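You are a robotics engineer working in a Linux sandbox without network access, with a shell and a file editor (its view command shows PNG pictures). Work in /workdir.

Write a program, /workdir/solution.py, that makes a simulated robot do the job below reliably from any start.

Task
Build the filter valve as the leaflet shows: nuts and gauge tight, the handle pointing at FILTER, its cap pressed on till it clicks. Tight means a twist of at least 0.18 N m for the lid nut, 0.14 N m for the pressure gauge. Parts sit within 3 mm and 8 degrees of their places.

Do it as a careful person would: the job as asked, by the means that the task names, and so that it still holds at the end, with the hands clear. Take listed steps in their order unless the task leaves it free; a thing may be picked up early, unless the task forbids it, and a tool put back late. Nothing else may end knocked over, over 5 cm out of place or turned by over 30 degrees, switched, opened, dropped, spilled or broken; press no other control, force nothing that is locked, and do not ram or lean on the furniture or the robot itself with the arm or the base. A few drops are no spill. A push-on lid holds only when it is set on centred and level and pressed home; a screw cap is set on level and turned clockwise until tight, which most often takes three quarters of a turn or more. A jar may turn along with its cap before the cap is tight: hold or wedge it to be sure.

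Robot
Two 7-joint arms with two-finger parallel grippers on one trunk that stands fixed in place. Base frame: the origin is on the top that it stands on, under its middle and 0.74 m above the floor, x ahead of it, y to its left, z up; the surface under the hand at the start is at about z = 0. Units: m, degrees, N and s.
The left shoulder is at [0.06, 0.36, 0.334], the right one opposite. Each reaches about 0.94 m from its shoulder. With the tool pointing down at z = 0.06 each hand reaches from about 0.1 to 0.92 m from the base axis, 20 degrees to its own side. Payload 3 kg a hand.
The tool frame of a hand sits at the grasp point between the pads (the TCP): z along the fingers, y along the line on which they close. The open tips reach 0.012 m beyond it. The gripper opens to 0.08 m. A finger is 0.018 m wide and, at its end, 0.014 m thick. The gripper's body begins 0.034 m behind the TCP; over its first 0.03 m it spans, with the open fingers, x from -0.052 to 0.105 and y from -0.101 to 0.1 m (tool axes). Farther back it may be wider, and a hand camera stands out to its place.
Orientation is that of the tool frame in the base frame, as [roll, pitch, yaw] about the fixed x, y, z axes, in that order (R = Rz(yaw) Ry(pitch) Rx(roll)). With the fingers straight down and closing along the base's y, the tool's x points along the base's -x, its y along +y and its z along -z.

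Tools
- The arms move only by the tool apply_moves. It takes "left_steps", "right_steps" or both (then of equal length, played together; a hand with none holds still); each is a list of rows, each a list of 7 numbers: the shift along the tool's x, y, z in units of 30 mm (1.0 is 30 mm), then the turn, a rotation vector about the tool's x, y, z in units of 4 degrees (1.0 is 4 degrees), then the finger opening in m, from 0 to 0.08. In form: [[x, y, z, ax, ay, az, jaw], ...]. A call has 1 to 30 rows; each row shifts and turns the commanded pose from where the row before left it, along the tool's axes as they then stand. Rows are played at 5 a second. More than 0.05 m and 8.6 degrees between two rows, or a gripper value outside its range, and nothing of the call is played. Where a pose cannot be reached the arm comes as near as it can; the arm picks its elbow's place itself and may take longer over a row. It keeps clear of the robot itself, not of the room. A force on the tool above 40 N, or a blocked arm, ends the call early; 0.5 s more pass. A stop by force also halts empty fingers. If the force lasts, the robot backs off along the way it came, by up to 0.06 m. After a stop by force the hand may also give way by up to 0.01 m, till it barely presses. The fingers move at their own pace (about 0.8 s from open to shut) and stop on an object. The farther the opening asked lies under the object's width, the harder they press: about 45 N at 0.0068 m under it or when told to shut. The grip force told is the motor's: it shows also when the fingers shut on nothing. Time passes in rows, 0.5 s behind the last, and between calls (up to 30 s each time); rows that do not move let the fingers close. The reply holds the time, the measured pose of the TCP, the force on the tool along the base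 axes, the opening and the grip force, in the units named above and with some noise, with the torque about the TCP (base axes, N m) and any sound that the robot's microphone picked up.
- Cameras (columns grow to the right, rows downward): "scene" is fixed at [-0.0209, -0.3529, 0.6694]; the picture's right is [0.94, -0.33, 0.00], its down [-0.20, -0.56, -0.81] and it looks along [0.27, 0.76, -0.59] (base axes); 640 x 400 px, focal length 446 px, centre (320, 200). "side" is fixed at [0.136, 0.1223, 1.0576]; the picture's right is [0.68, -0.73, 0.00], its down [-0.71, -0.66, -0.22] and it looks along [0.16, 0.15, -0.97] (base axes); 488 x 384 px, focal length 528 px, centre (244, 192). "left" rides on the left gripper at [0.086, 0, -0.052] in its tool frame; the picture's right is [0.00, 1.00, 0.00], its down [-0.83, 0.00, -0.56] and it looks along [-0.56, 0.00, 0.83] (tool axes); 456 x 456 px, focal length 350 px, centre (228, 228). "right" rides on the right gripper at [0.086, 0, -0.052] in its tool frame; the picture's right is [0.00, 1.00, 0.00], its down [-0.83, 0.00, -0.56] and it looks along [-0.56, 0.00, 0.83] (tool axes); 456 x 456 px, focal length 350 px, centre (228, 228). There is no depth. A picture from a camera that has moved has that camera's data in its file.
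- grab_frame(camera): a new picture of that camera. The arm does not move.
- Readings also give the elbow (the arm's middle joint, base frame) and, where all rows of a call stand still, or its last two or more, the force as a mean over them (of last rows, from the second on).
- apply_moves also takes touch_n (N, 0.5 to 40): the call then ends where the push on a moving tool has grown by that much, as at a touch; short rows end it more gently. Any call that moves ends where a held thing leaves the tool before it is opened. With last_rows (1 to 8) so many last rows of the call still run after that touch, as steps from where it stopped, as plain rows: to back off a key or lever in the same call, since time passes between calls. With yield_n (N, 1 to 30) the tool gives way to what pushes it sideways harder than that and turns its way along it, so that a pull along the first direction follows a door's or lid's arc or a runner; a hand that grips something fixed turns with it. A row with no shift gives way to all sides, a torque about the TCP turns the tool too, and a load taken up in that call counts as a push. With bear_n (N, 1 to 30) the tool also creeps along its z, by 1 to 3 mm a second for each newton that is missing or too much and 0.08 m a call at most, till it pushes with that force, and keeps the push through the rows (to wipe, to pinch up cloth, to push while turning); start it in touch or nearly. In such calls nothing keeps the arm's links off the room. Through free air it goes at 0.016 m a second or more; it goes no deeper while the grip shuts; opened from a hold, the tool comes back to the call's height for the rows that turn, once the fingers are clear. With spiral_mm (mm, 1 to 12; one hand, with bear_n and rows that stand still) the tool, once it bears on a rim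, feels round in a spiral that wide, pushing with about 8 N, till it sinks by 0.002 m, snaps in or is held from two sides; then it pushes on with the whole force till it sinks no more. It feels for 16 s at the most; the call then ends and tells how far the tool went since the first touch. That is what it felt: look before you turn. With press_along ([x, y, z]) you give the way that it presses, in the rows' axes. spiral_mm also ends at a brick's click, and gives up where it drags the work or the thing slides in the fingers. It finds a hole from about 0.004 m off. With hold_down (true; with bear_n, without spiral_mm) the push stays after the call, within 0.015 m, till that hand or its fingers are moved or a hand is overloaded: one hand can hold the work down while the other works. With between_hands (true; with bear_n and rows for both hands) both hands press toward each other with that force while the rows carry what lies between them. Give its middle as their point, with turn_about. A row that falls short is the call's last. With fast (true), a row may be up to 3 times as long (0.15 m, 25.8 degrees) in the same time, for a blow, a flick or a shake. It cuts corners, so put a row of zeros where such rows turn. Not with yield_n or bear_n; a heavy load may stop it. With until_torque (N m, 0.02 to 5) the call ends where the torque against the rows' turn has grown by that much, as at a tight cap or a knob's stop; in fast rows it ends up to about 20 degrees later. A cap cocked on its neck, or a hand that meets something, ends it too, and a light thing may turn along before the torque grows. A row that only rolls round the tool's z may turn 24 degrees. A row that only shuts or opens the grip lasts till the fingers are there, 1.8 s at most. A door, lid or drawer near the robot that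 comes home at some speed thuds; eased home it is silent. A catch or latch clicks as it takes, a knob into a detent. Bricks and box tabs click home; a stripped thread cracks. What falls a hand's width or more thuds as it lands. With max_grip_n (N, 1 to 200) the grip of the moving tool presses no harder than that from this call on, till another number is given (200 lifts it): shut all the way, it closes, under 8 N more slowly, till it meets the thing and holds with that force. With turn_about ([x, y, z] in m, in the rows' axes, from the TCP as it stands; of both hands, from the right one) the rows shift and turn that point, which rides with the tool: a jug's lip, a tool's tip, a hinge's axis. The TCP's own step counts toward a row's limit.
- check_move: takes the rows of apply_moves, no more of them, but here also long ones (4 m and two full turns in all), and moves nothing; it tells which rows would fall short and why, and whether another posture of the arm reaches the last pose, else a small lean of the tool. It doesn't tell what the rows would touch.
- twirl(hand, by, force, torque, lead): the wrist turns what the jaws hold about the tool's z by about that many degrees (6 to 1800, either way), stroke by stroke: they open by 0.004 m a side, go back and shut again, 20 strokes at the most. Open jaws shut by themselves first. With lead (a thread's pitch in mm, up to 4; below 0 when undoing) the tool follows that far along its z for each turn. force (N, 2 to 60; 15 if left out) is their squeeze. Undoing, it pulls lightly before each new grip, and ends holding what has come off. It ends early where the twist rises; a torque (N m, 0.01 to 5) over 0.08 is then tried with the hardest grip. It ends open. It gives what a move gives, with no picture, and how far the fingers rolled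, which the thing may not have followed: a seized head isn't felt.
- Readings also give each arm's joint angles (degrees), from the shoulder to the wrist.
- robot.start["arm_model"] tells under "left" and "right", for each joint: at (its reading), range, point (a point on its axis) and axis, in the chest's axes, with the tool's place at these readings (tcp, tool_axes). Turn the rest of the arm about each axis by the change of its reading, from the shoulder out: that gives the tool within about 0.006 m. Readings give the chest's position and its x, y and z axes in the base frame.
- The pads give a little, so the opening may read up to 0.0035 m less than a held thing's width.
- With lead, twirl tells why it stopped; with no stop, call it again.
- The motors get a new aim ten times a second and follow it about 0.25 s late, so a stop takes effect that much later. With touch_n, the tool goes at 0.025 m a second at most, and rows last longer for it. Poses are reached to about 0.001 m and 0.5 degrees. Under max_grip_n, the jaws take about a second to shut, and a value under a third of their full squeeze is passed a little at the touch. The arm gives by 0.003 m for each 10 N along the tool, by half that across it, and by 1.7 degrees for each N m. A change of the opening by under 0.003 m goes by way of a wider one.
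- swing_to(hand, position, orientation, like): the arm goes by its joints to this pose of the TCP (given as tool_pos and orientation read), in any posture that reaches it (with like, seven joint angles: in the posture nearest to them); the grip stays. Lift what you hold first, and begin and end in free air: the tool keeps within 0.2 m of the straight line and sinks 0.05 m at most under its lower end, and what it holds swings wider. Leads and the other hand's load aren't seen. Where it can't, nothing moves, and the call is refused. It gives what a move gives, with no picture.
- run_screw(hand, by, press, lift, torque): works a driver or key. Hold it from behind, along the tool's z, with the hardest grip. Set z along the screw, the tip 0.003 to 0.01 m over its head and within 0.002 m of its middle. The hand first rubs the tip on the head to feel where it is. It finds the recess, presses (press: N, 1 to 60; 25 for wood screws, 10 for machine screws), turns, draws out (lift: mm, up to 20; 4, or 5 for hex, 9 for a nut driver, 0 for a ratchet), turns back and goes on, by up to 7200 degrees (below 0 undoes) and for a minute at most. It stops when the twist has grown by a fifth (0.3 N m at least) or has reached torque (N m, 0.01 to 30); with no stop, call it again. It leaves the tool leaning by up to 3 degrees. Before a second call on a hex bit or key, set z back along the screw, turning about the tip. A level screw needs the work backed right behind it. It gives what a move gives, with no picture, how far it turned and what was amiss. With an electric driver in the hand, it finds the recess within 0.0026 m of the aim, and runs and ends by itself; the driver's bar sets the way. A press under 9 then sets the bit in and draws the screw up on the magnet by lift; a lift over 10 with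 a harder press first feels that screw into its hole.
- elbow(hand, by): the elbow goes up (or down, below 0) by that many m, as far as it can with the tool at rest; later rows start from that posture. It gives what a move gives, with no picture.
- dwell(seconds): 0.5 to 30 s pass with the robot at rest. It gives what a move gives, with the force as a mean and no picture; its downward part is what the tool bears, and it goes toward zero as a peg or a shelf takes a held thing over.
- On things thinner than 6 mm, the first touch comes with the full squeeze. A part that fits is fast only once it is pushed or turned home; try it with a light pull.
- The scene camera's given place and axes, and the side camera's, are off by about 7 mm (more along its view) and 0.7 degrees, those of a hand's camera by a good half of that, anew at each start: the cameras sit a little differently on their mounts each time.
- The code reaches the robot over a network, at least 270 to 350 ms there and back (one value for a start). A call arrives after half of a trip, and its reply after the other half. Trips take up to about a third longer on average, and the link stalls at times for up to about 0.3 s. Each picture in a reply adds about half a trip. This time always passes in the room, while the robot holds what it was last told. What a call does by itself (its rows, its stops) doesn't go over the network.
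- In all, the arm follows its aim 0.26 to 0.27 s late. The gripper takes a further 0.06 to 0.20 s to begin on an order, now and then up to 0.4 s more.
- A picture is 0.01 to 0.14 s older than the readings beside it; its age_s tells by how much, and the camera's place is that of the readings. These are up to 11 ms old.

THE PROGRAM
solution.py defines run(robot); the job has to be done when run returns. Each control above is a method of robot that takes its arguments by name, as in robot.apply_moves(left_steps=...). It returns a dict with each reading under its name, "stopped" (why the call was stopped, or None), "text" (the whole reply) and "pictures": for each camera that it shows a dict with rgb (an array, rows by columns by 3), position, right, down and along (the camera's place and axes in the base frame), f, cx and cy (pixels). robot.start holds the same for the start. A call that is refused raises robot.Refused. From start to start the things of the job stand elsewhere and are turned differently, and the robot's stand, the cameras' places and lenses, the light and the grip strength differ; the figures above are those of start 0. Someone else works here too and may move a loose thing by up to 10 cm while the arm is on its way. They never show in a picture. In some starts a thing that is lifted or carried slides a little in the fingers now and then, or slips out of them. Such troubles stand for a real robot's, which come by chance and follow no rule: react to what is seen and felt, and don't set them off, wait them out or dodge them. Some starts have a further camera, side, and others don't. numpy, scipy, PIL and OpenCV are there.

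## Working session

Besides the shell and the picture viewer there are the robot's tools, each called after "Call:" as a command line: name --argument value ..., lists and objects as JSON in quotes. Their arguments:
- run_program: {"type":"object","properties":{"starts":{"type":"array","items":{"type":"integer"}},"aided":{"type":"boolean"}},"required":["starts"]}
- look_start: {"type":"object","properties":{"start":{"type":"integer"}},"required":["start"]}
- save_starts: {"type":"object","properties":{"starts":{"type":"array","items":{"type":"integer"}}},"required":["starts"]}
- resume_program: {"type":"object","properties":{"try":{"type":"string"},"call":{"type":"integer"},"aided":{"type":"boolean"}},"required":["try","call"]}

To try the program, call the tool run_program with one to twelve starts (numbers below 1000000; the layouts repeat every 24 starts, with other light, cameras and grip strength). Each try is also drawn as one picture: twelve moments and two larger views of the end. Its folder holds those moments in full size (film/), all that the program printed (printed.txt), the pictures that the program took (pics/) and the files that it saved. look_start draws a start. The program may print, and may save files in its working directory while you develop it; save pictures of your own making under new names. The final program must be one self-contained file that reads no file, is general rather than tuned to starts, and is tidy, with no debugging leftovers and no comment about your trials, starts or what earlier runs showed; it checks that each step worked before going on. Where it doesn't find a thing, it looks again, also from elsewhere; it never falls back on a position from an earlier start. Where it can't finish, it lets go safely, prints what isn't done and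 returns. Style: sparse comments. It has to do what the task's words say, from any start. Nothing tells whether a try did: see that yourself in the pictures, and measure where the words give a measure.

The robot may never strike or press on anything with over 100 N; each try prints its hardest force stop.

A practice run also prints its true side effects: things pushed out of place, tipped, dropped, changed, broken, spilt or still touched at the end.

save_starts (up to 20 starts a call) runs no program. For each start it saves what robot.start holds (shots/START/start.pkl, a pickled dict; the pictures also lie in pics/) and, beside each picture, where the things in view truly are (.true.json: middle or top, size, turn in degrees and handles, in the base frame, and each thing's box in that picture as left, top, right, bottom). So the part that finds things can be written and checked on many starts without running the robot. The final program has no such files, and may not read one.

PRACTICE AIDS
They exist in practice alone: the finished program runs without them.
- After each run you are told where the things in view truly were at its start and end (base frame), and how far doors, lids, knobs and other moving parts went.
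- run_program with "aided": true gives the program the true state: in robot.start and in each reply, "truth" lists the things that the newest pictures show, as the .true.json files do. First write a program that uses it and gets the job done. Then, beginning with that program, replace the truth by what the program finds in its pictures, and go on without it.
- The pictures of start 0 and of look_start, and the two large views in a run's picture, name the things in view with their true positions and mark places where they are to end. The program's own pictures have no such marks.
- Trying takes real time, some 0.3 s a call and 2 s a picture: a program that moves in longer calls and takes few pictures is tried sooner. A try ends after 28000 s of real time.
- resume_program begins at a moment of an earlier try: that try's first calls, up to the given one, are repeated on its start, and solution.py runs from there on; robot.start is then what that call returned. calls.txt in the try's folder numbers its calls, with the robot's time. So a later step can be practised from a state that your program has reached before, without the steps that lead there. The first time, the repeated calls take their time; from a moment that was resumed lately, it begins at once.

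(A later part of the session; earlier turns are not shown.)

```bash
cd /workdir; cat src/60_job.py
```

```text
# ---------------------------------------------------------------- moving and holding the body

# Where the right hand can hold the body: place and width (mm).
HOLDS = {"post": ((*POST, 50), 21.6), "port": ((0, 85, 31), 49)}
PARKED = np.array([-65.0, -15, 0, 124, 0, 71, -45])
RETIRED = np.array([-25.0, -25, 0, 135, 0, 70, -45])


class Mover(Handler):
    def __init__(self, robot):
        super().__init__(robot)
        self.steadied, self.poor_places = None, []
        # Rolled any farther, the right forearm would stand in the left hand's way.
        self.helper.kin.limits[4, 1] = 90

    def reach(self, places, arm=None):
        return np.linalg.norm((places - (arm or self.arm).kin.shoulder)[..., :2], axis=-1)

    def retire(self):
        """Take the empty left hand up and out of the right one's way."""
        if not self.held and abs(self.arm.q - RETIRED).max() > 10:
            self.arm.travel(RETIRED)

    def park_helper(self):
        helper = self.helper
        if self.steadied:
            self.retire()
            helper.grip(min(helper.gap + PLAY, 0.08))
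            self.steadied, helper.aim = None, helper.pose
            helper.draw_back(0.06)
        if abs(helper.q - PARKED).max() > 25 and not helper.travel(PARKED):
            raise Trouble("the right arm cannot be parked")

    def body_grips(self):
        """Tool poses in the body's frame that grip it, each with its width (mm), and the lifts that they allow."""
        lifts = (0.008, 0.026, 0.04)
        if "rotor" not in self.fitted:
            return [(0.0575 * unit(side) + [0, 0, 0.066], tool_axes(side + way), 5)
                    for side in (0, 90, 180, 270) for way in (90, -90)], lifts
        if "lid" not in self.fitted:
            return ([(0.085 * unit(side) + [0, 0, 0.031], tool_axes(side, 28), 49) for side in (0, 90, 180)]
                    + [(np.array([*POST, 58]) / 1000, tool_axes(270), 21.6)]), (0.0,)
        nuts = sum(kind == "nut" and at[2] < 77 for kind, at in self.fitted.values())
        yaws = (90, 270) if "handle" in self.fitted else ALL_YAWS[::2]
        return ([(np.array([0, 0, 0.119]), R, 49) for R in tool_axes(yaws)],
                lifts if nuts > 2 else (0.0, *lifts[1:]) if nuts == 2 else (0.0,))

    def body_way(self, place, spin, lifts):
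        """Poses of the body along a clear arc round the arm's stand, or None."""
        body, base, foot = self.body, self.arm.kin.shoulder * [1, 1, 0], self.body.shape.footprint
        length = np.linalg.norm(place - body.p)
        share = np.linspace(0, 1, int(max(length / 0.013, abs(spin) / 7)) + 2)
        bearings = heading(body.p - base) + share * wrap(heading(place - base) - heading(body.p - base))
        axes = turn(2, body.yaw + share * spin)
        for lift in lifts:
            for bow in (0.0, 0.12 * length, 0.2 * length):
                radii = np.interp(share, [0, 1], [self.reach(body.p), self.reach(place)]) - bow * np.sin(np.pi * share)
                middles = base + radii[:, None] * unit(bearings) + [0, 0, lift]
                gaps = self.room.clearance(middles[:, None] + foot @ axes.transpose(0, 2, 1), [body], 0.01)
                if gaps.min() > min(0.007, gaps[0].min() - 0.001) and radii.min() > min(0.27, radii[0] - 0.001):
                    return list(zip(middles, axes))
        return None

    def body_ways(self, places, yaws, lifts):
        """Clear ways to the roomiest and nearest of the given poses, with their costs."""
        body = self.body
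        outline = places[:, None] + body.shape.footprint @ turn(2, yaws).transpose(0, 2, 1)
        room = self.room.clearance(outline + [0, 0, 0.004], [body], 0.05).min(1)
        above = self.room.clearance(places[:, None] + 0.18 * unit(ALL_YAWS[::3]) + [0, 0, 0.122], self.room.parts).min(1)
        cost = (3 * np.clip(1 - room / 0.05, 0, 1) ** 2 + np.clip(1 - above / 0.03, 0, 2) ** 2 + 3 * (above < 0.004)
                + 2 * np.linalg.norm(places - body.p, axis=1) + abs(wrap(yaws - body.yaw)) / 400)
        for palm_end in (handle.at(x) for handle in self.loose("handle") for x in (-100, 100)):
            cost += 3 * np.clip(1 - np.linalg.norm(outline - palm_end, axis=2).min(1) / 0.05, 0, 1)
        ways = []
        for k in [k for k in np.argsort(cost) if room[k] > 0.01][:80]:
            short = wrap(yaws[k] - body.yaw)
            for spin in [short] + [short - 360 * np.sign(short)] * int(abs(short) > 120):
                way = self.body_way(places[k], spin, lifts)
                if way:
                    ways.append((way, cost[k] + 10 * way[0][0][2]))
            if len(ways) >= 6:
                break
        return ways

    def move_body(self, places, yaws):
        """Carry or slide the body to one of the given poses."""
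        arm, body, options = self.arm, self.body, []
        self.park_helper()
        grips, lifts = self.body_grips()
        for way, cost in self.body_ways(places, yaws, lifts):
            onward = [way[int(k)] for k in np.linspace(0, len(way) - 1, 6).round()]
            options += [Option(descent(body.p + body.R @ at, body.R @ axes, 0.05) + [(p + R @ at, R @ axes) for p, R in onward],
                               cost + (width < 49), (way, at, axes, width)) for at, axes, width in grips]
        way, at, axes, width = arm.approach(options, grips[0][2] / 1000 + PLAY, skip=[body]).detail
        arm.grip(0.08)
        self.measure_body(arm.shot())
        p, R = body.p + body.R @ at, body.R @ axes
        arm.move(p - 0.03 * R[:, 2], R, jaw=width / 1000 + PLAY + 0.004)
        if arm.line(p, step=0.005, touch_n=5):
            raise BodyMoved("the fingers met something")
        arm.grip(0.0)
        note("gripped the body", arm.gap * 1000, "goal", way[-1][0], heading(way[-1][1][:, 0]))
        if abs(arm.gap * 1000 - width) > 3.5:
            raise BodyMoved("the fingers did not close on the body as they should")
        self.carry(body, -axes.T @ at, axes.T, width)
        arm.move(p + [0, 0, way[0][0][2]], step=0.006)
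        if arm.play([(p + R @ at, R @ axes, 0.0) for p, R in way + way[-1:]]):
            raise Trouble("the valve was stopped on its way")
        self.put_down()
        arm.grip(0.08)
        self.measure_body(arm.shot())

    def free_places(self, nearest):
        places = self.room.grid[::2, ::2].reshape(-1, 3)
        usable = (self.reach(places) > nearest) & (self.reach(places) < 0.6) & (places[:, 0] > 0.18)
        for poor in self.poor_places:
            usable &= np.linalg.norm(places - poor, axis=1) > 0.03
        return places[usable]

    def shift_body(self, nearest=0.35):
        """Set the body on a roomier place close by."""
        self.poor_places.append(self.body.p)
        places, turns = self.free_places(nearest), (0, -25, 25, -50, 50)
        places = places[np.linalg.norm(places - self.body.p, axis=1) < 0.22]
        self.move_body(np.repeat(places, len(turns), 0), self.body.yaw + np.tile(turns, len(places)))

    def present(self, name):
        """Set the body where both arms reach it, with the named hold toward the right one."""
        helper, body, at = self.helper, self.body, HOLDS[name][0]

        def suits(places, yaws, slack):
            toward = helper.kin.shoulder - places
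            askew = wrap(yaws + heading(at) - np.degrees(np.arctan2(toward[..., 1], toward[..., 0])))
            return ((abs(askew) < 16 + 400 * slack) & (self.reach(places) > 0.39 - slack)
                    & (abs(self.reach(places, helper) - 0.575) < 0.135 + slack))

        if not suits(body.p, body.yaw, 0.015):
            places = self.free_places(0.36)
            places, yaws = np.repeat(places, 24, 0), np.tile(np.arange(0, 360, 15), len(places))
            self.move_body(*(a[suits(places, yaws, 0.0)] for a in (places, yaws)))

    def steady(self, name):
        """Have the right hand hold the body."""
        if self.steadied == name:
            return
        self.park_helper()
        self.present(name)
        helper, body, (at, width) = self.helper, self.body, HOLDS[name]
        self.retire()
        options = [Option(descent(body.at(*at), tool_axes(body.yaw + heading(at), lean), 0.06), abs(lean - 28) / 10)
                   for lean in (10, 16, 20, 24, 28, 32, 36)]
        p, R = helper.approach(options, (width + 16) / 1000).poses[1]
        helper.grip((width + 16) / 1000)
        self.steadied = name
        helper.move(p - 0.03 * R[:, 2])
        if helper.line(p, step=0.005, touch_n=5):
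            raise BodyMoved("the right hand met something")
        helper.grip(0.0, 25)
        note("steadied", helper.gap * 1000, helper.read("ft_force"), helper.q)
        if abs(helper.gap * 1000 - width) > 3.5:
            raise BodyMoved("the right hand did not close on the body as it should")


# ---------------------------------------------------------------- the job

AXIS, STEM_TOP, CAP_SEAT = (0, 0), 149.5, 142
# name: kind, heights at which it has to enter, height where the hand leaves it, height where it ends (mm)
STACK = {"gasket": ("gasket", [66], 44, 44), "rotor": ("rotor", [66], 49, 49),
         "lower seat": ("seat", [STEM_TOP - 5], 108, 73), "spring": ("spring", [STEM_TOP - 5], 108, 81),
         "upper seat": ("seat", [STEM_TOP - 5], 108, 100), "lid": ("lid", [104, 76], 60, 60),
         "collar": ("collar", [STEM_TOP - 5], 116, 116), "handle": ("handle", [STEM_TOP - 5], 124, 124)}
# Heights (mm) of the stud's top, of the part set on and of the part home; its torque (N m) and squeeze (N);
# where the body is held meanwhile.
Thread = namedtuple("Thread", "kind spot top rest seat torque squeeze hold")
THREADS = {**{f"nut {k + 1}": Thread("nut", stud, 82, 78.8, 74, 0.24, 200, "post" if stud[1] > 0 else "port")
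              for k, stud in enumerate(STUDS)},
           "gauge": Thread("gauge", POST, 68.5, 66.3, 61.6, 0.2, 28, "port")}
NUTS = [name for name, thread in THREADS.items() if thread.kind == "nut"]
PITCH, SWEEP, TRIES = 1.25, 90, 8


class Job(Mover):
    goal = None

    def begin(self):
        for arm in (self.arm, self.helper):
            p = arm.aim[0]
            arm.move([min(p[0], 0.5), p[1], max(p[2], 0.36)], step=0.04, ease=False, jaw=0.08)
        self.park_helper()
        self.survey()

    def place_body(self):
        """Shift the empty body if it stands too near the arm, or hems in a part that is needed before the lid."""
        near = [part for part in self.loose() if part.kind in ("seat", "spring") and np.linalg.norm(part.p - self.body.p) < 0.2]
        if self.reach(self.body.p) < 0.29 or not all(self.arm.plans(*self.grasps(part), skip=[part]) for part in near):
            with suppress(OutOfReach):
                self.shift_body(0.33)

    def stack(self, name):
        """Fit a part on the valve's axis; returns how far it is turned from the body."""
        (kind, gates, left_at, ends_at), shot = STACK[name], None
        if name not in self.fitted:
            self.goal = name, kind, (*AXIS, ends_at)
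            R = self.bring(kind, AXIS, 1000 * self.body.shape.height, left_at)
            self.insert(AXIS, R, gates, left_at, left_at == ends_at)
            self.record(*self.goal)
            shot = self.stand_off(1000 * self.body.shape.height + 25)
        return self.confirm(name, shot)[1]

    def reach_for(self, options, at, grasp):
        """Bring the open fingers round a fitted part; returns the tool's axes."""
        arm, opening = self.arm, grasp.width / 1000 + PLAY
        R = arm.approach(options, opening).poses[0][1]
        arm.grip(0.08)
        self.measure_body(arm.shot())
        p = self.body.at(*at[:2], at[2] + grasp.height)
        arm.move(p + [0, 0, 0.025], jaw=opening)
        if arm.line(p - (arm.pose[0] - arm.aim[0]) * [1, 1, 0], step=0.005, touch_n=5):
            raise Trouble("the fingers met something")
        return R

    def fit_handle(self):
        """Fit the handle and turn it till it points at FILTER."""
        arm, grasp, at = self.arm, GRASPS["handle"], (*AXIS, STACK["handle"][3])
        for _ in range(3):
            twist = self.stack("handle")
            if abs(twist) < 3.5:
                return
            options = [Option(descent(self.body.at(z=at[2] + grasp.height), R, 0.04))
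                       for R in tool_axes(self.body.yaw + twist + np.array([90, 270]))]
            R = self.reach_for(options, at, grasp)
            arm.grip(0.0)
            arm.play([(arm.aim[0], axes, 0.0) for axes in turn(2, np.linspace(0, -twist, 8)) @ R])
            self.let_go(0.04)
        raise Trouble("the handle does not point at FILTER")

    def holds_fast(self):
        """Whether the held part resists a light pull."""
        arm, (p, R) = self.arm, self.arm.aim
        for lift in (0.003, 0.006):
            arm.play([(p + [0, 0, lift], R, 0.0)] * 4)
            if arm.read("ft_force")[2] < -3:
                arm.line(p, step=0.002, ease=False, touch_n=8)
                return True
        return False

    def turning_options(self, name):
        thread = THREADS[name]
        p = self.body.at(*thread.spot, thread.seat + GRASPS[thread.kind].height)
        return [Option(stroke_poses(p, R, 0.03, SWEEP)) for R in tool_axes(ALL_YAWS)]

    def turn_till(self, stops, torque, squeeze):
        stopped = self.arm.play(stops, until_torque=torque, max_grip_n=squeeze)
        note("  turned", len(stops), torque, self.arm.read("ft_force"), self.arm.read("moment"), self.arm.gap * 1000, str(stopped))
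        if stopped and "torque" not in stopped:
            raise Trouble("the turning hand was stopped")
        return bool(stopped)

    def strokes(self, thread, R, count):
        """Screw the part down by quarter turns with a new grip for each; tells whether it met resistance."""
        grasp, p, stops = GRASPS[thread.kind], self.arm.aim[0], []
        opening = grasp.width / 1000 + 0.008
        for stroke in range(1, count + 1):
            poses = [(p, R @ turn(2, angle)) for angle in np.linspace(0, SWEEP, 5)]
            p = np.r_[p[:2], max(p[2] - PITCH * SWEEP / 360e3, (thread.seat + grasp.height) / 1000)]
            stops += [(*pose, 0.0) for pose in poses + poses[-1:]]
            # The torque stop needs a call that ends with a forward stroke.
            if stroke % 3 and stroke < count:
                stops += [(*pose, opening) for pose in poses[::-1] + [(p, R)]]
            elif self.turn_till(stops, 0.1, thread.squeeze):
                return True
            else:
                self.regrip(thread, p, R)
                stops = []
        return False

    def regrip(self, thread, p, R):
        """Open, and turn back to the start of a stroke."""
        angle, opening = rotvec(R.T @ self.arm.aim[1])[2], GRASPS[thread.kind].width / 1000 + 0.008
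        back = [(self.arm.aim[0], axes, opening) for axes in self.arm.aim[1] @ turn(2, np.linspace(0, -angle, int(abs(angle) / 23) + 2))]
        if self.arm.play(back + [(p, R, opening)] * 2):
            raise Trouble("the fingers met something")

    def start_thread(self, name):
        """Set a nut or the gauge on its stud and screw it most of the way down."""
        thread = THREADS[name]
        kind, spot, grasp = thread.kind, thread.spot, GRASPS[thread.kind]
        if name in self.fitted:
            height = self.confirm(name, leeway=6)[0]
            R = self.reach_for(self.turning_options(name), (*spot, height), grasp)
        else:
            self.goal = name, kind, (*spot, thread.rest)
            R, height = self.bring(kind, spot, thread.top, thread.seat, SWEEP), thread.rest
            try:
                self.insert(spot, R, [thread.top], height)
            except Trouble:
                if not self.holds_fast():
                    raise
            self.record(*self.goal)
            self.empty_hand()
            R = tool_axes(heading(self.arm.aim[1][:, 0]))
            self.regrip(thread, self.body.at(*spot, height + grasp.height), R)
        self.strokes(thread, R, int(max(height - thread.seat - 0.9, 0) / PITCH * 360 / SWEEP))
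        self.record(name, kind, (*spot, thread.seat + 1))
        height = self.confirm(name, self.stand_off(STEM_TOP - 15), 5.5)[0]
        self.record(name, kind, (*spot, max(height, thread.seat)))
        if height > thread.rest - 1.8:
            raise Trouble(f"the {kind} has not run down its thread")

    def start_if_handy(self, name):
        """Start a nut now if the hand has room to turn it; if not, it waits till the body has been moved."""
        plans = self.arm.plans(self.turning_options(name), 0.036)
        if plans and plans[0][0] < 4:
            self.start_thread(name)

    def wring(self, thread, p, R):
        """Turn on in small steps; tells whether the twist at rest has twice been over the thread's torque."""
        arm, twists = self.arm, []
        arm.grip(0.0, thread.squeeze)
        for axes in R @ turn(2, np.arange(5, SWEEP + 1, 5)):
            if arm.play([(p, axes, 0.0)]):
                raise Trouble("the turning hand was stopped")
            twists.append(arm.read("moment")[2])
            if sum(twist > thread.torque for twist in twists) == 2:
                break
        note("wrung", np.array(twists).round(2))
        return sum(twist > thread.torque for twist in twists) == 2

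    def tighten(self, name):
        """Turn a nut or the gauge home with the body held."""
        thread = THREADS[name]
        if name not in self.fitted:
            self.park_helper()
            self.present(thread.hold)
            self.start_thread(name)
        self.steady(thread.hold)
        R = self.reach_for(self.turning_options(name), self.fitted[name][1], GRASPS[thread.kind])
        p = np.r_[self.arm.aim[0][:2], (thread.seat + GRASPS[thread.kind].height) / 1000]
        for _ in range(4):
            if not self.strokes(thread, R, 18):
                raise Trouble(f"the {thread.kind} turns without coming tight")
            self.regrip(thread, p, R)
            if self.wring(thread, p, R):
                break
            self.regrip(thread, p, R)
        else:
            raise Trouble(f"the {thread.kind} does not come tight")
        self.record(name, thread.kind, (*thread.spot, thread.seat))
        self.confirm(name, self.stand_off(STEM_TOP - 15))

    def press_cap(self):
        arm, shot = self.arm, None
        if "cap" not in self.fitted:
            R = self.bring("cap", AXIS, STEM_TOP, CAP_SEAT)
            arm.heard = False
            self.lower(AXIS, R, [STEM_TOP], CAP_SEAT, True)
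            if not arm.heard:
                self.check_hold(arm.shot())
                if self.foot_height() < STEM_TOP - 1:
                    arm.line(arm.aim[0] - [0, 0, 0.014], step=0.001, ease=False, touch_n=24)
            note("cap", arm.heard, self.foot_height())
            if not arm.heard and not self.holds_fast():
                raise Trouble("the cap did not click")
            self.record("cap", "cap", (*AXIS, CAP_SEAT))
            shot = self.stand_off(STEM_TOP + 40)
        self.confirm("cap", shot)

    # ------------------------------------------------------------ running the steps

    def back_out(self):
        """After a mishap: draw the hand clear, and notice whether the part is still in it."""
        arm, part = self.arm, self.held
        arm.aim = arm.pose
        arm.play([(*arm.aim, 0.0 if part else min(arm.gap + PLAY, 0.08))] * 3)
        p, R = arm.aim
        if part and arm.gap * 1000 < 0.6 * self.width:
            self.last_seen[part.kind] = [p]
            if part is self.body:
                part.p, part.R = self.held_at(arm.aim).p * [1, 1, 0], turn(2, part.yaw)
                self.room.parts.append(part)
            elif self.goal and self.goal[1] == part.kind and np.linalg.norm((p - self.body.at(*self.goal[2]))[:2]) < 0.015:
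                # It may have dropped into its place; the step looks whether it has.
                self.record(*self.goal)
            self.empty_hand()
        elif part and part is self.body:
            return self.put_down()
        near = self.body and np.linalg.norm((p - self.body.p)[:2]) < 0.13
        clear = (self.body.shape.height if near else 0.05) + 0.025 + (self.hold[0][2] if self.held else 0.012)
        if p[2] < clear:
            arm.line(p - min(clear - p[2], 0.14) * R[:, 2], step=0.005)
        if not self.held:
            arm.grip(0.08)

    def recover(self, trouble, attempt):
        """Get back to where a step can be tried again, in another way if that can be done."""
        self.arm.tried.append(self.arm.target)
        if isinstance(trouble, Misplaced):
            self.room.parts.remove(trouble.part)
            self.last_seen[trouble.part.kind] = [trouble.part.p]
        elif isinstance(trouble, BodyMoved):
            self.last_seen["body"] = []
        self.back_out()
        self.park_helper()
        if self.body is None:
            return
        cramped = isinstance(trouble, OutOfReach) and (attempt or not self.held)
        if self.held and (attempt % 2 or isinstance(trouble, (BodyMoved, OutOfReach))):
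            self.set_aside()
        self.find_missing()
        if cramped:
            self.shift_body()

    def attempt(self, step, *names):
        trouble, self.arm.tried, self.goal = None, [], None
        for attempt in range(TRIES):
            try:
                if trouble:
                    self.recover(trouble, attempt - 1)
                return step(*names)
            except Missing:
                raise
            except Trouble as new:
                note("TROUBLE", step.__name__, *names, str(new))
                trouble = new
        raise trouble

    def withdraw(self):
        """Put down whatever is still held and take both hands clear."""
        for action in (self.back_out, self.park_helper, lambda: self.held and self.set_aside(),
                       lambda: self.held and self.put_down(), self.retire):
            with suppress(Trouble):
                action()

    def steps(self):
        return ([("finding the parts", self.begin), ("placing the body", self.place_body)]
                + [(name, self.stack, name) for name in list(STACK)[:6]]
                + [(name, self.start_if_handy, name) for name in NUTS]
                + [(f"tightening {name}", self.tighten, name) for name in NUTS[::-1]]
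                + [("gauge", self.start_thread, "gauge"), ("tightening the gauge", self.tighten, "gauge"),
                   ("letting go of the body", self.park_helper), ("collar", self.stack, "collar"),
                   ("handle", self.fit_handle), ("cap", self.press_cap)])


def run(robot):
    job = Job(robot)
    steps = job.steps()
    try:
        while steps:
            job.attempt(*steps[0][1:])
            del steps[0]
        print("The filter valve is built.")
    except Trouble as trouble:
        print(f"Stopped because {trouble}. Not done: {', '.join(step[0] for step in steps)}.")
    finally:
        job.withdraw()


def note(*things):
    pass
```

```bash
cd /workdir; cat src/55_hands.py
```

```text
# ---------------------------------------------------------------- picking and placing

# In mm: width between the pads, height of the TCP and of the pads' contact over the foot, lowest fingertip height.
Grasp = namedtuple("Grasp", "width height contact lowest")
GRASPS = {"gasket": Grasp(22, 18.6, 11.5, 6.2), "rotor": Grasp(10.5, 88, 85, 1.2), "seat": Grasp(34.6, 13.4, 4.5, 1.2),
          "spring": Grasp(29.4, 15, 10, 1.2), "lid": Grasp(49, 55, 49, 1.2), "nut": Grasp(24.6, 15, 9, 1.2),
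          "gauge": Grasp(42, 26, 21, 1.2), "collar": Grasp(42.6, 13.4, 4.5, 1.2), "handle": Grasp(30, 15, 10, 1.2),
          "cap": Grasp(24.6, 13.4, 6.5, 1.2)}
STEM_GRASP = Grasp(15, 73, 68, 1.2)
LEANS = (0, -10, 10, -20, 20, 26, -30, -40, -50)
PLAY = 0.012
KEYED = ("gasket", "rotor", "lid", "handle")


def grasp_poses(part, grasp, R, opening, shift=0.0):
    """Hover and grip poses for the given tool axes; `shift` sets the pads back from the part's middle."""
    p = part.at(z=grasp.contact) - (grasp.height - grasp.contact) / 1000 * R[:, 2] - shift * R[:, 2] * [1, 1, 0]
    p[2] = max(p[2], grasp.lowest / 1000 - (finger_points(opening) @ R[2]).min())
    return descent(p, R, 0.035 if part.kind == "rotor" else 0.06)


class Handler(Lookout):
    def proper_grasps(self, part, opening):
        """Grasps from straight above, from which the part can be fitted."""
        yaws = part.yaw + np.array([90, 270]) if part.kind in ("rotor", "handle") else np.arange(0, 360, 15)
        costs = np.zeros(len(yaws))
        if part.kind in ("lid", "handle"):
            there = self.body.at(z=200)
            slacks = [self.arm.kin.slack(self.arm.kin.postures(there, R)).min(1).max(initial=0)
                      for R in tool_axes(yaws - part.yaw + self.body.yaw)]
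            costs = 3 * np.clip(1 - np.array(slacks) / 30, 0, 1) ** 2
        grasp = GRASPS[part.kind]
        return [Option(grasp_poses(part, grasp, R, opening), cost, (grasp, True)) for R, cost in zip(tool_axes(yaws), costs)]

    def makeshift_grasps(self, part, opening):
        """Grasps for a part that lies awkwardly, good only for standing it up elsewhere."""
        grasp, axis = STEM_GRASP if part.kind == "rotor" else GRASPS[part.kind], part.R[:, 2]
        if part.kind == "handle":
            yaws, rolls = heading(part.R[:, 1]) + np.array([0, 180]), (0, -8, 8, -15, 15, -22, 22)
        else:
            yaws, rolls = heading(axis) + np.arange(0, 360, 15), (0,)
        options = []
        for lean, roll in ((lean, roll) for lean in LEANS for roll in rolls):
            for R in tool_axes(yaws, lean, roll):
                x, y, z = axis @ R
                if abs(y) > 0.4:
                    continue
                standing_lean = np.degrees(np.arctan2(-x, -z))
                shortfall = max(standing_lean - (50 if grasp is STEM_GRASP else 24), -50 - standing_lean, 0)
                for shift in (0, 0.004) if abs(lean) > 25 and part.upright else (0,):
                    poses = grasp_poses(part, grasp, R, opening, shift)
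                    if part.upright or distance((poses[1][0] + PALM @ R.T - part.p) @ part.R, part.shape.solids, 0.01).min() > 0.005:
                        cost = 3 + abs(lean) / 20 + 6 * abs(y) + shortfall / 6 + 300 * shift
                        options.append(Option(poses, cost, (grasp, False)))
        return options

    def grasps(self, part):
        """All ways to grip a loose part, and the opening for them."""
        opening = max(GRASPS[part.kind].width, STEM_GRASP.width) / 1000 + PLAY + 0.006 * (not part.upright)
        return self.makeshift_grasps(part, opening) + (self.proper_grasps(part, opening) if part.upright else []), opening

    def pick(self, part):
        """Grip and lift a loose part."""
        arm, kind, (options, opening) = self.arm, part.kind, self.grasps(part)
        ((hover, _), (p, R)), _, (grasp, proper) = arm.approach(options, opening, skip=[part])
        back = np.linalg.norm(hover - p)
        if part.upright:
            p, R = self.aim_at(part, p, R, kind == "handle" or (kind == "rotor" and proper))
        arm.move(p - 0.03 * R[:, 2], R, jaw=opening)
        if arm.line(p - (arm.pose[0] - arm.aim[0]) * [1, 1, 0], step=0.005, touch_n=5):
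            if np.linalg.norm(arm.pose[0] - p) > 0.002:
                raise Misplaced(part, "the fingers met something")
        place, axes = arm.pose
        arm.grip(0.0)
        note("gripped", kind, proper, arm.gap * 1000, arm.read("gripper_force"), arm.read("ft_force"), "tilt", np.degrees(np.arccos(-R[2, 2])))
        if abs(arm.gap * 1000 - grasp.width) > (4 if proper else 6):
            raise Misplaced(part, f"the fingers did not close on the {kind} as they should")
        held_axes = axes.T @ part.R
        if not part.upright:
            held_axes = from_rotvec(np.degrees(held_axes[1, 2]) * np.cross([0, 1, 0], held_axes[:, 2])) @ held_axes
        contact = axes.T @ (part.at(z=grasp.contact) - place) * [1, 0, 1]
        self.carry(part, contact - held_axes[:, 2] * grasp.contact / 1000, held_axes, grasp.width)
        if proper:
            self.learn_hold(arm.shot())
        arm.draw_back(back)

    def aim_at(self, part, p, R, follow_turn):
        """Measure the part from the hovering hand, and correct the grip pose for it."""
        self.arm.grip(0.08)
        place, yaw = part.p, part.yaw
        quality = settle(self.arm.shot(), part, 0.009, [self.body])
        note("located", part.kind, part.p, part.yaw, quality, "moved", (part.p - place)[:2] * 1000, wrap(part.yaw - yaw, PERIODS.get(part.kind, 1)))
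        if quality < 0.35:
            part.p = place
            raise Misplaced(part, f"the {part.kind} has been moved")
        spin = wrap(part.yaw - yaw, PERIODS[part.kind]) if follow_turn else 0.0
        if abs(spin) > 10:
            raise Trouble(f"the {part.kind} has been turned")
        return part.p + turn(2, spin) @ (p - place), turn(2, spin) @ R

    def carry(self, part, offset, axes, width):
        self.held, self.hold, self.width = part, (offset, axes), width
        self.sure, self.looks = part.upright, None
        self.room.parts.remove(part)
        self.arm.load, self.arm.upward = offset + part.shape.footprint @ axes.T, axes[:, 2]

    def empty_hand(self):
        self.held, self.arm.load = None, np.zeros((0, 3))

    def pick_any(self, kind):
        """Pick the handiest part of a kind; if a neighbour hems it in, that one is put elsewhere first."""
        for part in sorted(self.loose(kind), key=lambda part: np.linalg.norm(part.p - self.body.p)):
            try:
                return self.pick(part)
            except OutOfReach:
                if self.held:
                    raise
        others = [other for other in self.room.parts if other is not part]
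        hand = part.p + np.vstack([reach * unit(ALL_YAWS[::3]) + [0, 0, z] for reach, z in ((0.03, 0.005), (0.07, 0.05))])
        gaps = [distance((hand - other.p) @ other.R, other.shape.solids, 0.1).min() for other in others]
        if min(gaps) > 0.02 or others[np.argmin(gaps)] is self.body:
            raise OutOfReach(f"the {kind} cannot be reached")
        self.pick(others[np.argmin(gaps)])

    def take(self, kind):
        """Get a part of this kind properly into the hand."""
        for _ in range(8):
            if self.held and self.held.kind == kind and self.looks:
                return
            if self.held:
                self.set_aside()
            self.find_missing(kind)
            self.pick_any(kind)
        raise Trouble(f"the {kind} cannot be taken upright")

    def resting_grip(self):
        """Tool axes and height that set the held part down as upright as the table allows, or else on its side."""
        offset, axes = self.hold
        hand, hull = np.vstack([PALM, finger_points(self.arm.gap + PLAY)]), offset + self.held.shape.hull @ axes.T
        for tilt in np.outer(np.r_[0:37:3, 90:121:3], [1, -1]).ravel():
            R = from_rotvec(tilt * axes[1]) @ axes.T
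            lowest_hand, lowest_part = (hand @ R[2]).min() - 0.001, (hull @ R[2]).min()
            if R[2, 2] < -0.62 and lowest_hand > lowest_part - 0.003:
                return R, -min(lowest_hand, lowest_part)
        return tool_axes(0), -min((hull @ tool_axes(0)[2]).min(), -0.013)

    def set_aside(self):
        """Put the held part down where the upright hand can take it."""
        arm, part = self.arm, self.held
        axes, height = self.resting_grip()
        spots = self.room.grid[::3, ::3].reshape(-1, 3)
        reach = np.linalg.norm((spots - arm.kin.shoulder)[:, :2], axis=1)
        spots, reach = (a[(reach > 0.27) & (reach < 0.6) & (spots[:, 0] > 0.14)] for a in (spots, reach))
        room = np.minimum(self.room.clearance(spots + [0, 0, 0.004]) - part.shape.radius,
                          self.room.clearance(spots + [0, 0, 0.05]) - 0.07)
        cost = (3 * np.clip(1 - room / 0.05, 0, 2) ** 2 + np.linalg.norm(spots - arm.pose[0], axis=1)
                + 10 * np.maximum(0.33 - reach, 0) + 10 * np.maximum(0.2 - spots[:, 0], 0))
        options = []
        for k in [k for k in np.argsort(cost) if room[k] > 0.006][:16]:
            for R in turn(2, ALL_YAWS[::2]) @ axes:
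                p = self.tool_for(spots[k], R) * [1, 1, 0] + [0, 0, height]
                options.append(Option([(p + [0, 0, 0.04], R), (p, R)], cost[k]))
        arm.approach(options, arm.gap + PLAY)
        self.put_down()

    def put_down(self):
        """Lower the held part on to the table and let go of it."""
        arm, part = self.arm, self.held
        for height, step, touch in ((0.006, 0.008, 5), (-0.003, 0.001, 3)):
            self.held_at(arm.pose)
            drop = (part.p[2] + part.shape.hull @ part.R[2]).min() - height
            if drop > 0.001 and arm.line(arm.aim[0] - [0, 0, drop], step=step, ease=step > 0.001, touch_n=touch):
                break
        self.check_grip()
        self.held_at(arm.pose)
        note("put down", part.kind, part.p * 1000, part.R[2, 2])
        if self.sure:
            part.p, part.R = part.p * [1, 1, 0], turn(2, part.yaw)
            self.room.parts.append(part)
        else:
            self.last_seen[part.kind] = [part.p]
        self.let_go(0.05)

    def let_go(self, rise):
        self.arm.grip(min(self.arm.gap + PLAY, 0.08))
        self.empty_hand()
        self.arm.draw_back(rise)

    def seen_slide(self, shot, slides, spins):
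        """How far the held part shows out along the fingers, its axes there and the quality of the match."""
        part, R = self.held_at(shot.tool), shot.tool[1]
        start = part.p
        search(shot, part, np.outer(slides, R[:, 2]) / 1000, turn(2, spins if part.kind in PERIODS else [0]))
        quality = fit([shot], part, [1, 2] + [4] * (part.kind == "handle") + [5] * (part.kind in PERIODS), frame=R)
        return (part.p - start) @ R[:, 2], R.T @ part.R, quality

    def learn_hold(self, shot):
        """Remember how the part shows in the fingers while it still stands on the table."""
        offset, axes = self.hold
        spins = np.arange(-180, 180, 15) if self.held.kind == "spring" else [0]
        slide, seen, quality = self.seen_slide(shot, [-0.5, 0, 0.5], spins)
        self.hold = offset, axes @ turn(2, heading((axes.T @ seen)[:, 0]))
        self.looks = np.clip(slide, -0.001, 0.001), quality
        note("hold", self.held.kind, offset * 1000, "seen", slide * 1000, rotvec(seen @ axes.T).round(1), quality)

    def check_hold(self, shot):
        """Follow the part if it has slid in the fingers."""
        (offset, axes), (bias, usual) = self.hold, self.looks
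        spins = np.arange(-30, 31, 15) if self.held.kind == "spring" else np.arange(-4, 5, 2)
        slide, seen, quality = self.seen_slide(shot, np.arange(-3, 12.1, 0.4), spins)
        twist = rotvec(seen @ axes.T)
        note("slid", self.held.kind, (slide - bias) * 1000, twist.round(1), quality, usual)
        if quality < 0.55 * usual:
            self.sure, self.looks = False, None
            raise Trouble(f"the {self.held.kind} does not sit in the fingers as it should")
        self.hold = (offset + [0, 0, (slide - bias) * (abs(slide - bias) > 0.0008)],
                     from_rotvec(twist * [0, abs(twist[1]) > 1.5, 1]) @ axes)

    def check_grip(self):
        if self.arm.gap * 1000 < 0.6 * self.width:
            raise Trouble(f"the {self.held.kind} slipped out of the fingers")

    def tool_for(self, foot, R):
        return foot - R @ self.hold[0]

    def foot_height(self):
        p, R = self.arm.pose
        return 1000 * (p + R @ self.hold[0])[2]

    def level(self, R):
        """The tool's axes nearest to R in which the held part is upright and turned like the body."""
        axes = R @ self.hold[1]
        yaw = heading((axes[:, 0] + np.cross(axes[:, 1], [0, 0, 1])))
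        if self.held.kind in KEYED:
            yaw += wrap(self.body.yaw - yaw, PERIODS[self.held.kind])
        return turn(2, yaw) @ self.hold[1].T

    def bring(self, kind, spot, entry, final, sweep=0):
        """Hover with a part over a spot of the body, turned like the body; returns the tool's axes."""
        self.take(kind)
        arm, body = self.arm, self.body
        yaws = body.yaw + np.arange(0, 360, PERIODS[kind]) if kind in KEYED else ALL_YAWS
        options = [Option(stroke_poses(self.tool_for(body.at(*spot, final), R), R, (entry - final + 24) / 1000, sweep))
                   for R in turn(2, yaws) @ self.hold[1].T]
        R = arm.approach(options, arm.gap + PLAY, skip=[body] * (not sweep)).poses[0][1]
        arm.move(*arm.aim)
        shot = arm.shot()
        self.check_grip()
        self.check_hold(shot)
        self.measure_body(shot)
        return self.level(R)

    def lower(self, spot, R, gates, final, press):
        """Lower the held part over `spot`, slowly at the heights where it has to enter; tells whether it touched."""
        arm, lag = self.arm, np.zeros(3)
        stages = [(gates[0] + 13, 3), (gates[0] + 5, 2)]
        for gate in gates:
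            stages += [(gate + 3, 3), (gate - 3, 1)]
        stages += [(final + 2.5, 3), (final - 5, 1)] if press else [(final, 3)]
        for z, step in stages:
            if self.foot_height() < z + 2.2:
                continue
            goal = self.tool_for(self.body.at(*spot, z), R)
            stopped = arm.line(goal - lag, R, step=step / 1000, ease=False, touch_n=8)
            note("  down", float(z), self.foot_height(), ((arm.pose[0] - goal) * 1000)[:2].round(1), arm.read("ft_force"), bool(stopped))
            if stopped:
                self.check_grip()
                return True
            lag = 0.5 * (arm.pose[0] - arm.aim[0]) * [1, 1, 0]
        return False

    def bear(self, R, angles=(0, 0, 0, 0), **how):
        """Bear on the held part, turning it by the given angles; tells whether it sank."""
        arm, before = self.arm, self.foot_height()
        foot = arm.aim[0] + arm.aim[1] @ self.hold[0]
        stops = [(self.tool_for(foot, axes), axes, arm.jaw) for axes in turn(2, angles) @ R]
        arm.call("apply_moves", **arm.rows(stops), **how)
        arm.aim = arm.pose
        note("  bore", str(how), float(angles[-1]), before, self.foot_height(), (arm.pose[0] + arm.pose[1] @ self.hold[0] - foot)[:2] * 1000, rotvec(arm.pose[1] @ R.T).round(1), arm.read("ft_force"))
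        self.check_grip()
        return self.foot_height() < before - 1.2

    def coax(self, R, keyed):
        """Get a stuck part to sink, by giving way or by turning it to and fro."""
        return self.bear(R, bear_n=8, yield_n=2) or keyed and any(
            self.bear(R, np.linspace(first, last, abs(last - first) + 1), bear_n=3)
            for first, last in ((0, 3), (3, -3), (-3, 7), (7, -7), (-7, 14), (14, -14), (-14, 0)))

    def insert(self, spot, R, gates, final, press=True):
        """Lower the held part till it rests at `final` mm, or with no `press` till it is there in free air."""
        arm, kind = self.arm, self.held.kind
        for _ in range(4):
            if not self.lower(spot, R, gates, final, press) and press:
                raise Trouble(f"the {kind} met nothing where it should rest")
            if self.foot_height() > final + 1.5:
                self.check_hold(arm.shot())
            if self.foot_height() > final + 1.5:
                if not self.coax(R, kind in ("gasket", "lid", "handle") and self.foot_height() < gates[0] - 4):
                    break
                self.body.p = self.body.p + (self.held_at(arm.pose).p - self.body.at(*spot)) * [1, 1, 0]
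                R = turn(2, rotvec(arm.pose[1] @ R.T)[2]) @ R
            if self.foot_height() < final + 1.5:
                return R
        raise Trouble(f"the {kind} did not go into its place")

    def stand_off(self, height):
        """Let go, rise till the TCP is `height` mm over the table and take a picture."""
        self.let_go(height / 1000 - self.arm.aim[0][2])
        self.arm.grip(0.08)
        return self.arm.shot()


def stroke_poses(p, R, back, sweep):
    """Down to a place, and there clockwise through `sweep` degrees."""
    return [(p + [0, 0, back], R)] + [(p, turn(2, -angle) @ R) for angle in np.arange(0, sweep + 1, 30)]
```

```bash
cd /workdir; cat lg.py; awk '/===== 20 handle/{f=1} f' runs/030_start63/log.txt | cut -c1-240 | head -50; echo;  awk '/===== 20 handle/{f=1} f' runs/030_start71/log.txt | cut -c1-240 | head -50; cat runs/030_start63/printed.txt
```

```text
import sys,re
# lg.py run [from-step] [to-step] [-v]: compact log
f=[a for a in sys.argv[2:] if a[0]!='-']; lo=int(f[0]) if f else 0; hi=int(f[1]) if len(f)>1 else 99; v='-v' in sys.argv
step=0; t=[]; last=None; nref=0
for l in open('/workdir/runs/%s/log.txt'%sys.argv[1]):
    l=l.rstrip(); m=re.search(r'===== (\d+)',l)
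    if m: step=int(m.group(1))
    if not lo<=step<=hi or 'so far' in l: continue
    if 'refused' in l: nref+=1; continue
    if nref: print('   refused x%d'%nref); nref=0
    if '  tighten' in l:
        w=l.replace('[','').replace(']','').split(); t.append('%s:%s'%(w[2],w[9])); continue
    if t: print('   tq',*t); t=[]
    if not v and (('  down' in l and 'False' in l) or ('  stroke' in l and l.endswith('None'))): continue
    if 'TRUE' in l:
        head,rest=l.split('|'); items=[i.strip() for i in rest.split(';') if i.strip()]
        new=[i for i in items if not last or i.split()[0]+i.split(' z')[1] not in last]; last=[i.split()[0]+i.split(' z')[1] for i in items]; l=head+'| '+'; '.join(new)
    print(l[:200])
#774/88 ===== 20 handle 1641.6
#782/89 located handle [0.465 0.46 0] 158.6 0.936 moved [-1.3 -0.833] 0.0692
#785/89 gripped handle False 0.3 [18.0] [-0.2 0.8 10.8] tilt 22.0
#785/89 TROUBLE fit_handle the fingers did not close on the handle as they should
#802/93 inspected handle [0.483 0.452 0.009] 3 edges 0.883
#808/94 located handle [0.483 0.452 0] 157.4 0.933 moved [0.198 0.273] 0.172
#811/94 gripped handle False 9.3 [32.1] [0.3 -0.1 2.1] tilt 24.1
#811/94 TROUBLE fit_handle the fingers did not close on the handle as they should
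#828/98 inspected handle [0.494 0.445 0.009] 3 edges 0.864
#828/98 TROUBLE fit_handle the handle cannot be reached
#836/99 body [0.00506 0.128] -0.0354 0.547
#839/99 gripped the body 50.1 goal [0.296 0.008 0.008] 164.5
#843/99 put down body [297.0 9.3 3.2] 1
#847/100 body [-0.0466 -1.1] -0.672 0.584
#847/100 TROUBLE fit_handle the handle cannot be reached
#854/101 body [0.391 0.0366] -0.0188 0.614
#857/101 gripped the body 50.7 goal [0.296 -0.024 0.008] 164.0
#861/101 put down body [296.0 -23.7 0.7] 1
#865/102 body [0.572 -0.246] -0.0255 0.582
#865/102 TROUBLE fit_handle the handle cannot be reached
#875/103 body [-0.0775 0.391] 0.118 0.591
#878/103 gripped the body 50.8 goal [0.264 -0.04 0.008] 164.0
#882/103 put down body [264.1 -39.3 0.000362] 1
#886/104 body [-1.2 0.334] -0.17 0.563
#886/104 TROUBLE fit_handle the handle cannot be reached
#893/105 body [-0.0721 -0.492] -0.0447 0.579
#896/105 gripped the body 50.7 goal [0.264 0.04 0.008] 164.0
#900/105 put down body [263.5 41.2 0.000906] 1
#904/106 body [0.903 -0.953] 0.0615 0.572
#904/106 TROUBLE fit_handle the handle cannot be reached
#914/107 body [0.625 0.206] -0.113 0.535
#917/107 gripped the body 50.0 goal [0.28 0.072 0.008] 163.9
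#921/107 put down body [280.7 71.7 0.4] 1
#925/108 body [0.483 -0.255] 0.188 0.585
#925/108 TROUBLE fit_handle the handle cannot be reached
#925/108 GAVE UP the handle cannot be reached
#930/108 real time 3770.1

#748/81 ===== 20 handle 1671.0
#748/81 TROUBLE fit_handle the handle cannot be reached
#755/82 body [-0.105 -0.0428] 0.00699 0.594
#758/82 gripped the body 49.7 goal [0.248 -0.136 0.008] -145.6
#762/82 put down body [247.7 -135.7 0.1] 1
#766/83 body [0.237 -1.0] 0.0876 0.602
#772/84 located handle [0.411 -0.0448 0] 159.6 0.901 moved [-0.287 -0.0731] -0.0796
#775/84 gripped handle False 31.1 [44.2] [0.2 0.1 -0.3] tilt 15.0
#782/84 put down handle [328.1 72.0 0.45] 1
#788/85 located handle [0.327 0.071 0] -80.2 0.962 moved [-0.64 -0.968] -0.0775
#791/85 gripped handle True 29.6 [43.8] [0 0.4 2.5] tilt 0
#792/86 hold handle [0.324 1.22e-15 15.1] seen 0.103 [0 -0.3 -0.3] 0.552
#799/87 slid handle -0.0432 [0 0.1 1.1] 0.482 0.552
#799/87 body [0.0366 0.147] 0.0422 0.541
#800/87   down 157.5 157.4 [0.1 -0.5] [0 -0.3 -0.1] False
#801/87   down 149.5 149.4 [-0.4 0.4] [0.1 0.4 -0.4] False
#802/87   down 141.5 141.0 [-0.2 0.4] [-0.4 -1.0 -1.2] False
#803/87   down 126.5 126.1 [-0 -0.1] [0.1 -0.7 -1.0] False
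#804/87   down 119.0 124.2 [0.1 -0.1] [-0.3 -0.7 0.6] True
#808/88 body [-0.0352 -0.28] -0.0032 0.51
#808/88 seen handle at 124.7 for 124.0 -0.629 0.419
#808/88 TRUE body [248.4 -135.8] -145.0 | gasket [0 -0] z44-61 y144 t0; rotor [1.0 1.0] z49-150 y-180 t0; seat [1.0 1.0] z73-81 y-1 t0; seat [0 -0] z100-108 y23 t0; spring [-0 0] z81-100 y48 t0; lid [1.0 1.0] z60-116 y0 t0; collar [0 1.0] z
#808/88 ===== 21 cap 1782.2
#815/89 located cap [0.0838 -0.124 0] 0 0.712 moved [1.4 1.1] 0
#818/89 gripped cap True 23.1 [44.0] [0.5 -0.5 0] tilt 0
#819/90 hold cap [0.239 -0.0227 13.4] seen 0.307 [0 -0 0] 0.698
#828/91 slid cap 0.0485 [-0 -0 0] 0.749 0.698
#828/91 body [0.133 0.524] 0.108 0.452
#829/91   down 162.5 162.5 [0.1 -0.2] [-0.3 -0.2 -0.1] False
#830/91   down 154.5 154.2 [0.1 -0.1] [-0.4 -0.5 0] False
#831/91   down 146.5 145.9 [0.3 0.1] [0.2 -0.2 0.5] False
#832/91   down 137.0 144.2 [0.1 0.1] [1.3 -1.0 0.5] True
#833/92 slid cap 0.126 [-0 0 0] 0.797 0.698
#834/92    >> heard snap
#834/92 cap True 143.3
#838/93 body [0.0792 -0.277] -0.029 0.538
#838/93 seen cap at 142.3 for 142.0 0 0.679
#838/93 TRUE body [248.4 -135.8] -145.0 | gasket [0 -0] z44-61 y144 t0; rotor [1.0 1.0] z49-150 y-180 t0; seat [1.0 1.0] z73-81 y-1 t0; seat [0 -0] z100-108 y23 t0; spring [1.0 1.0] z81-100 y48 t0; lid [1.0 1.0] z60-116 y0 t0; collar [0 -0]
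#838/93 DONE 1838.8
#843/93 real time 3486.9
```

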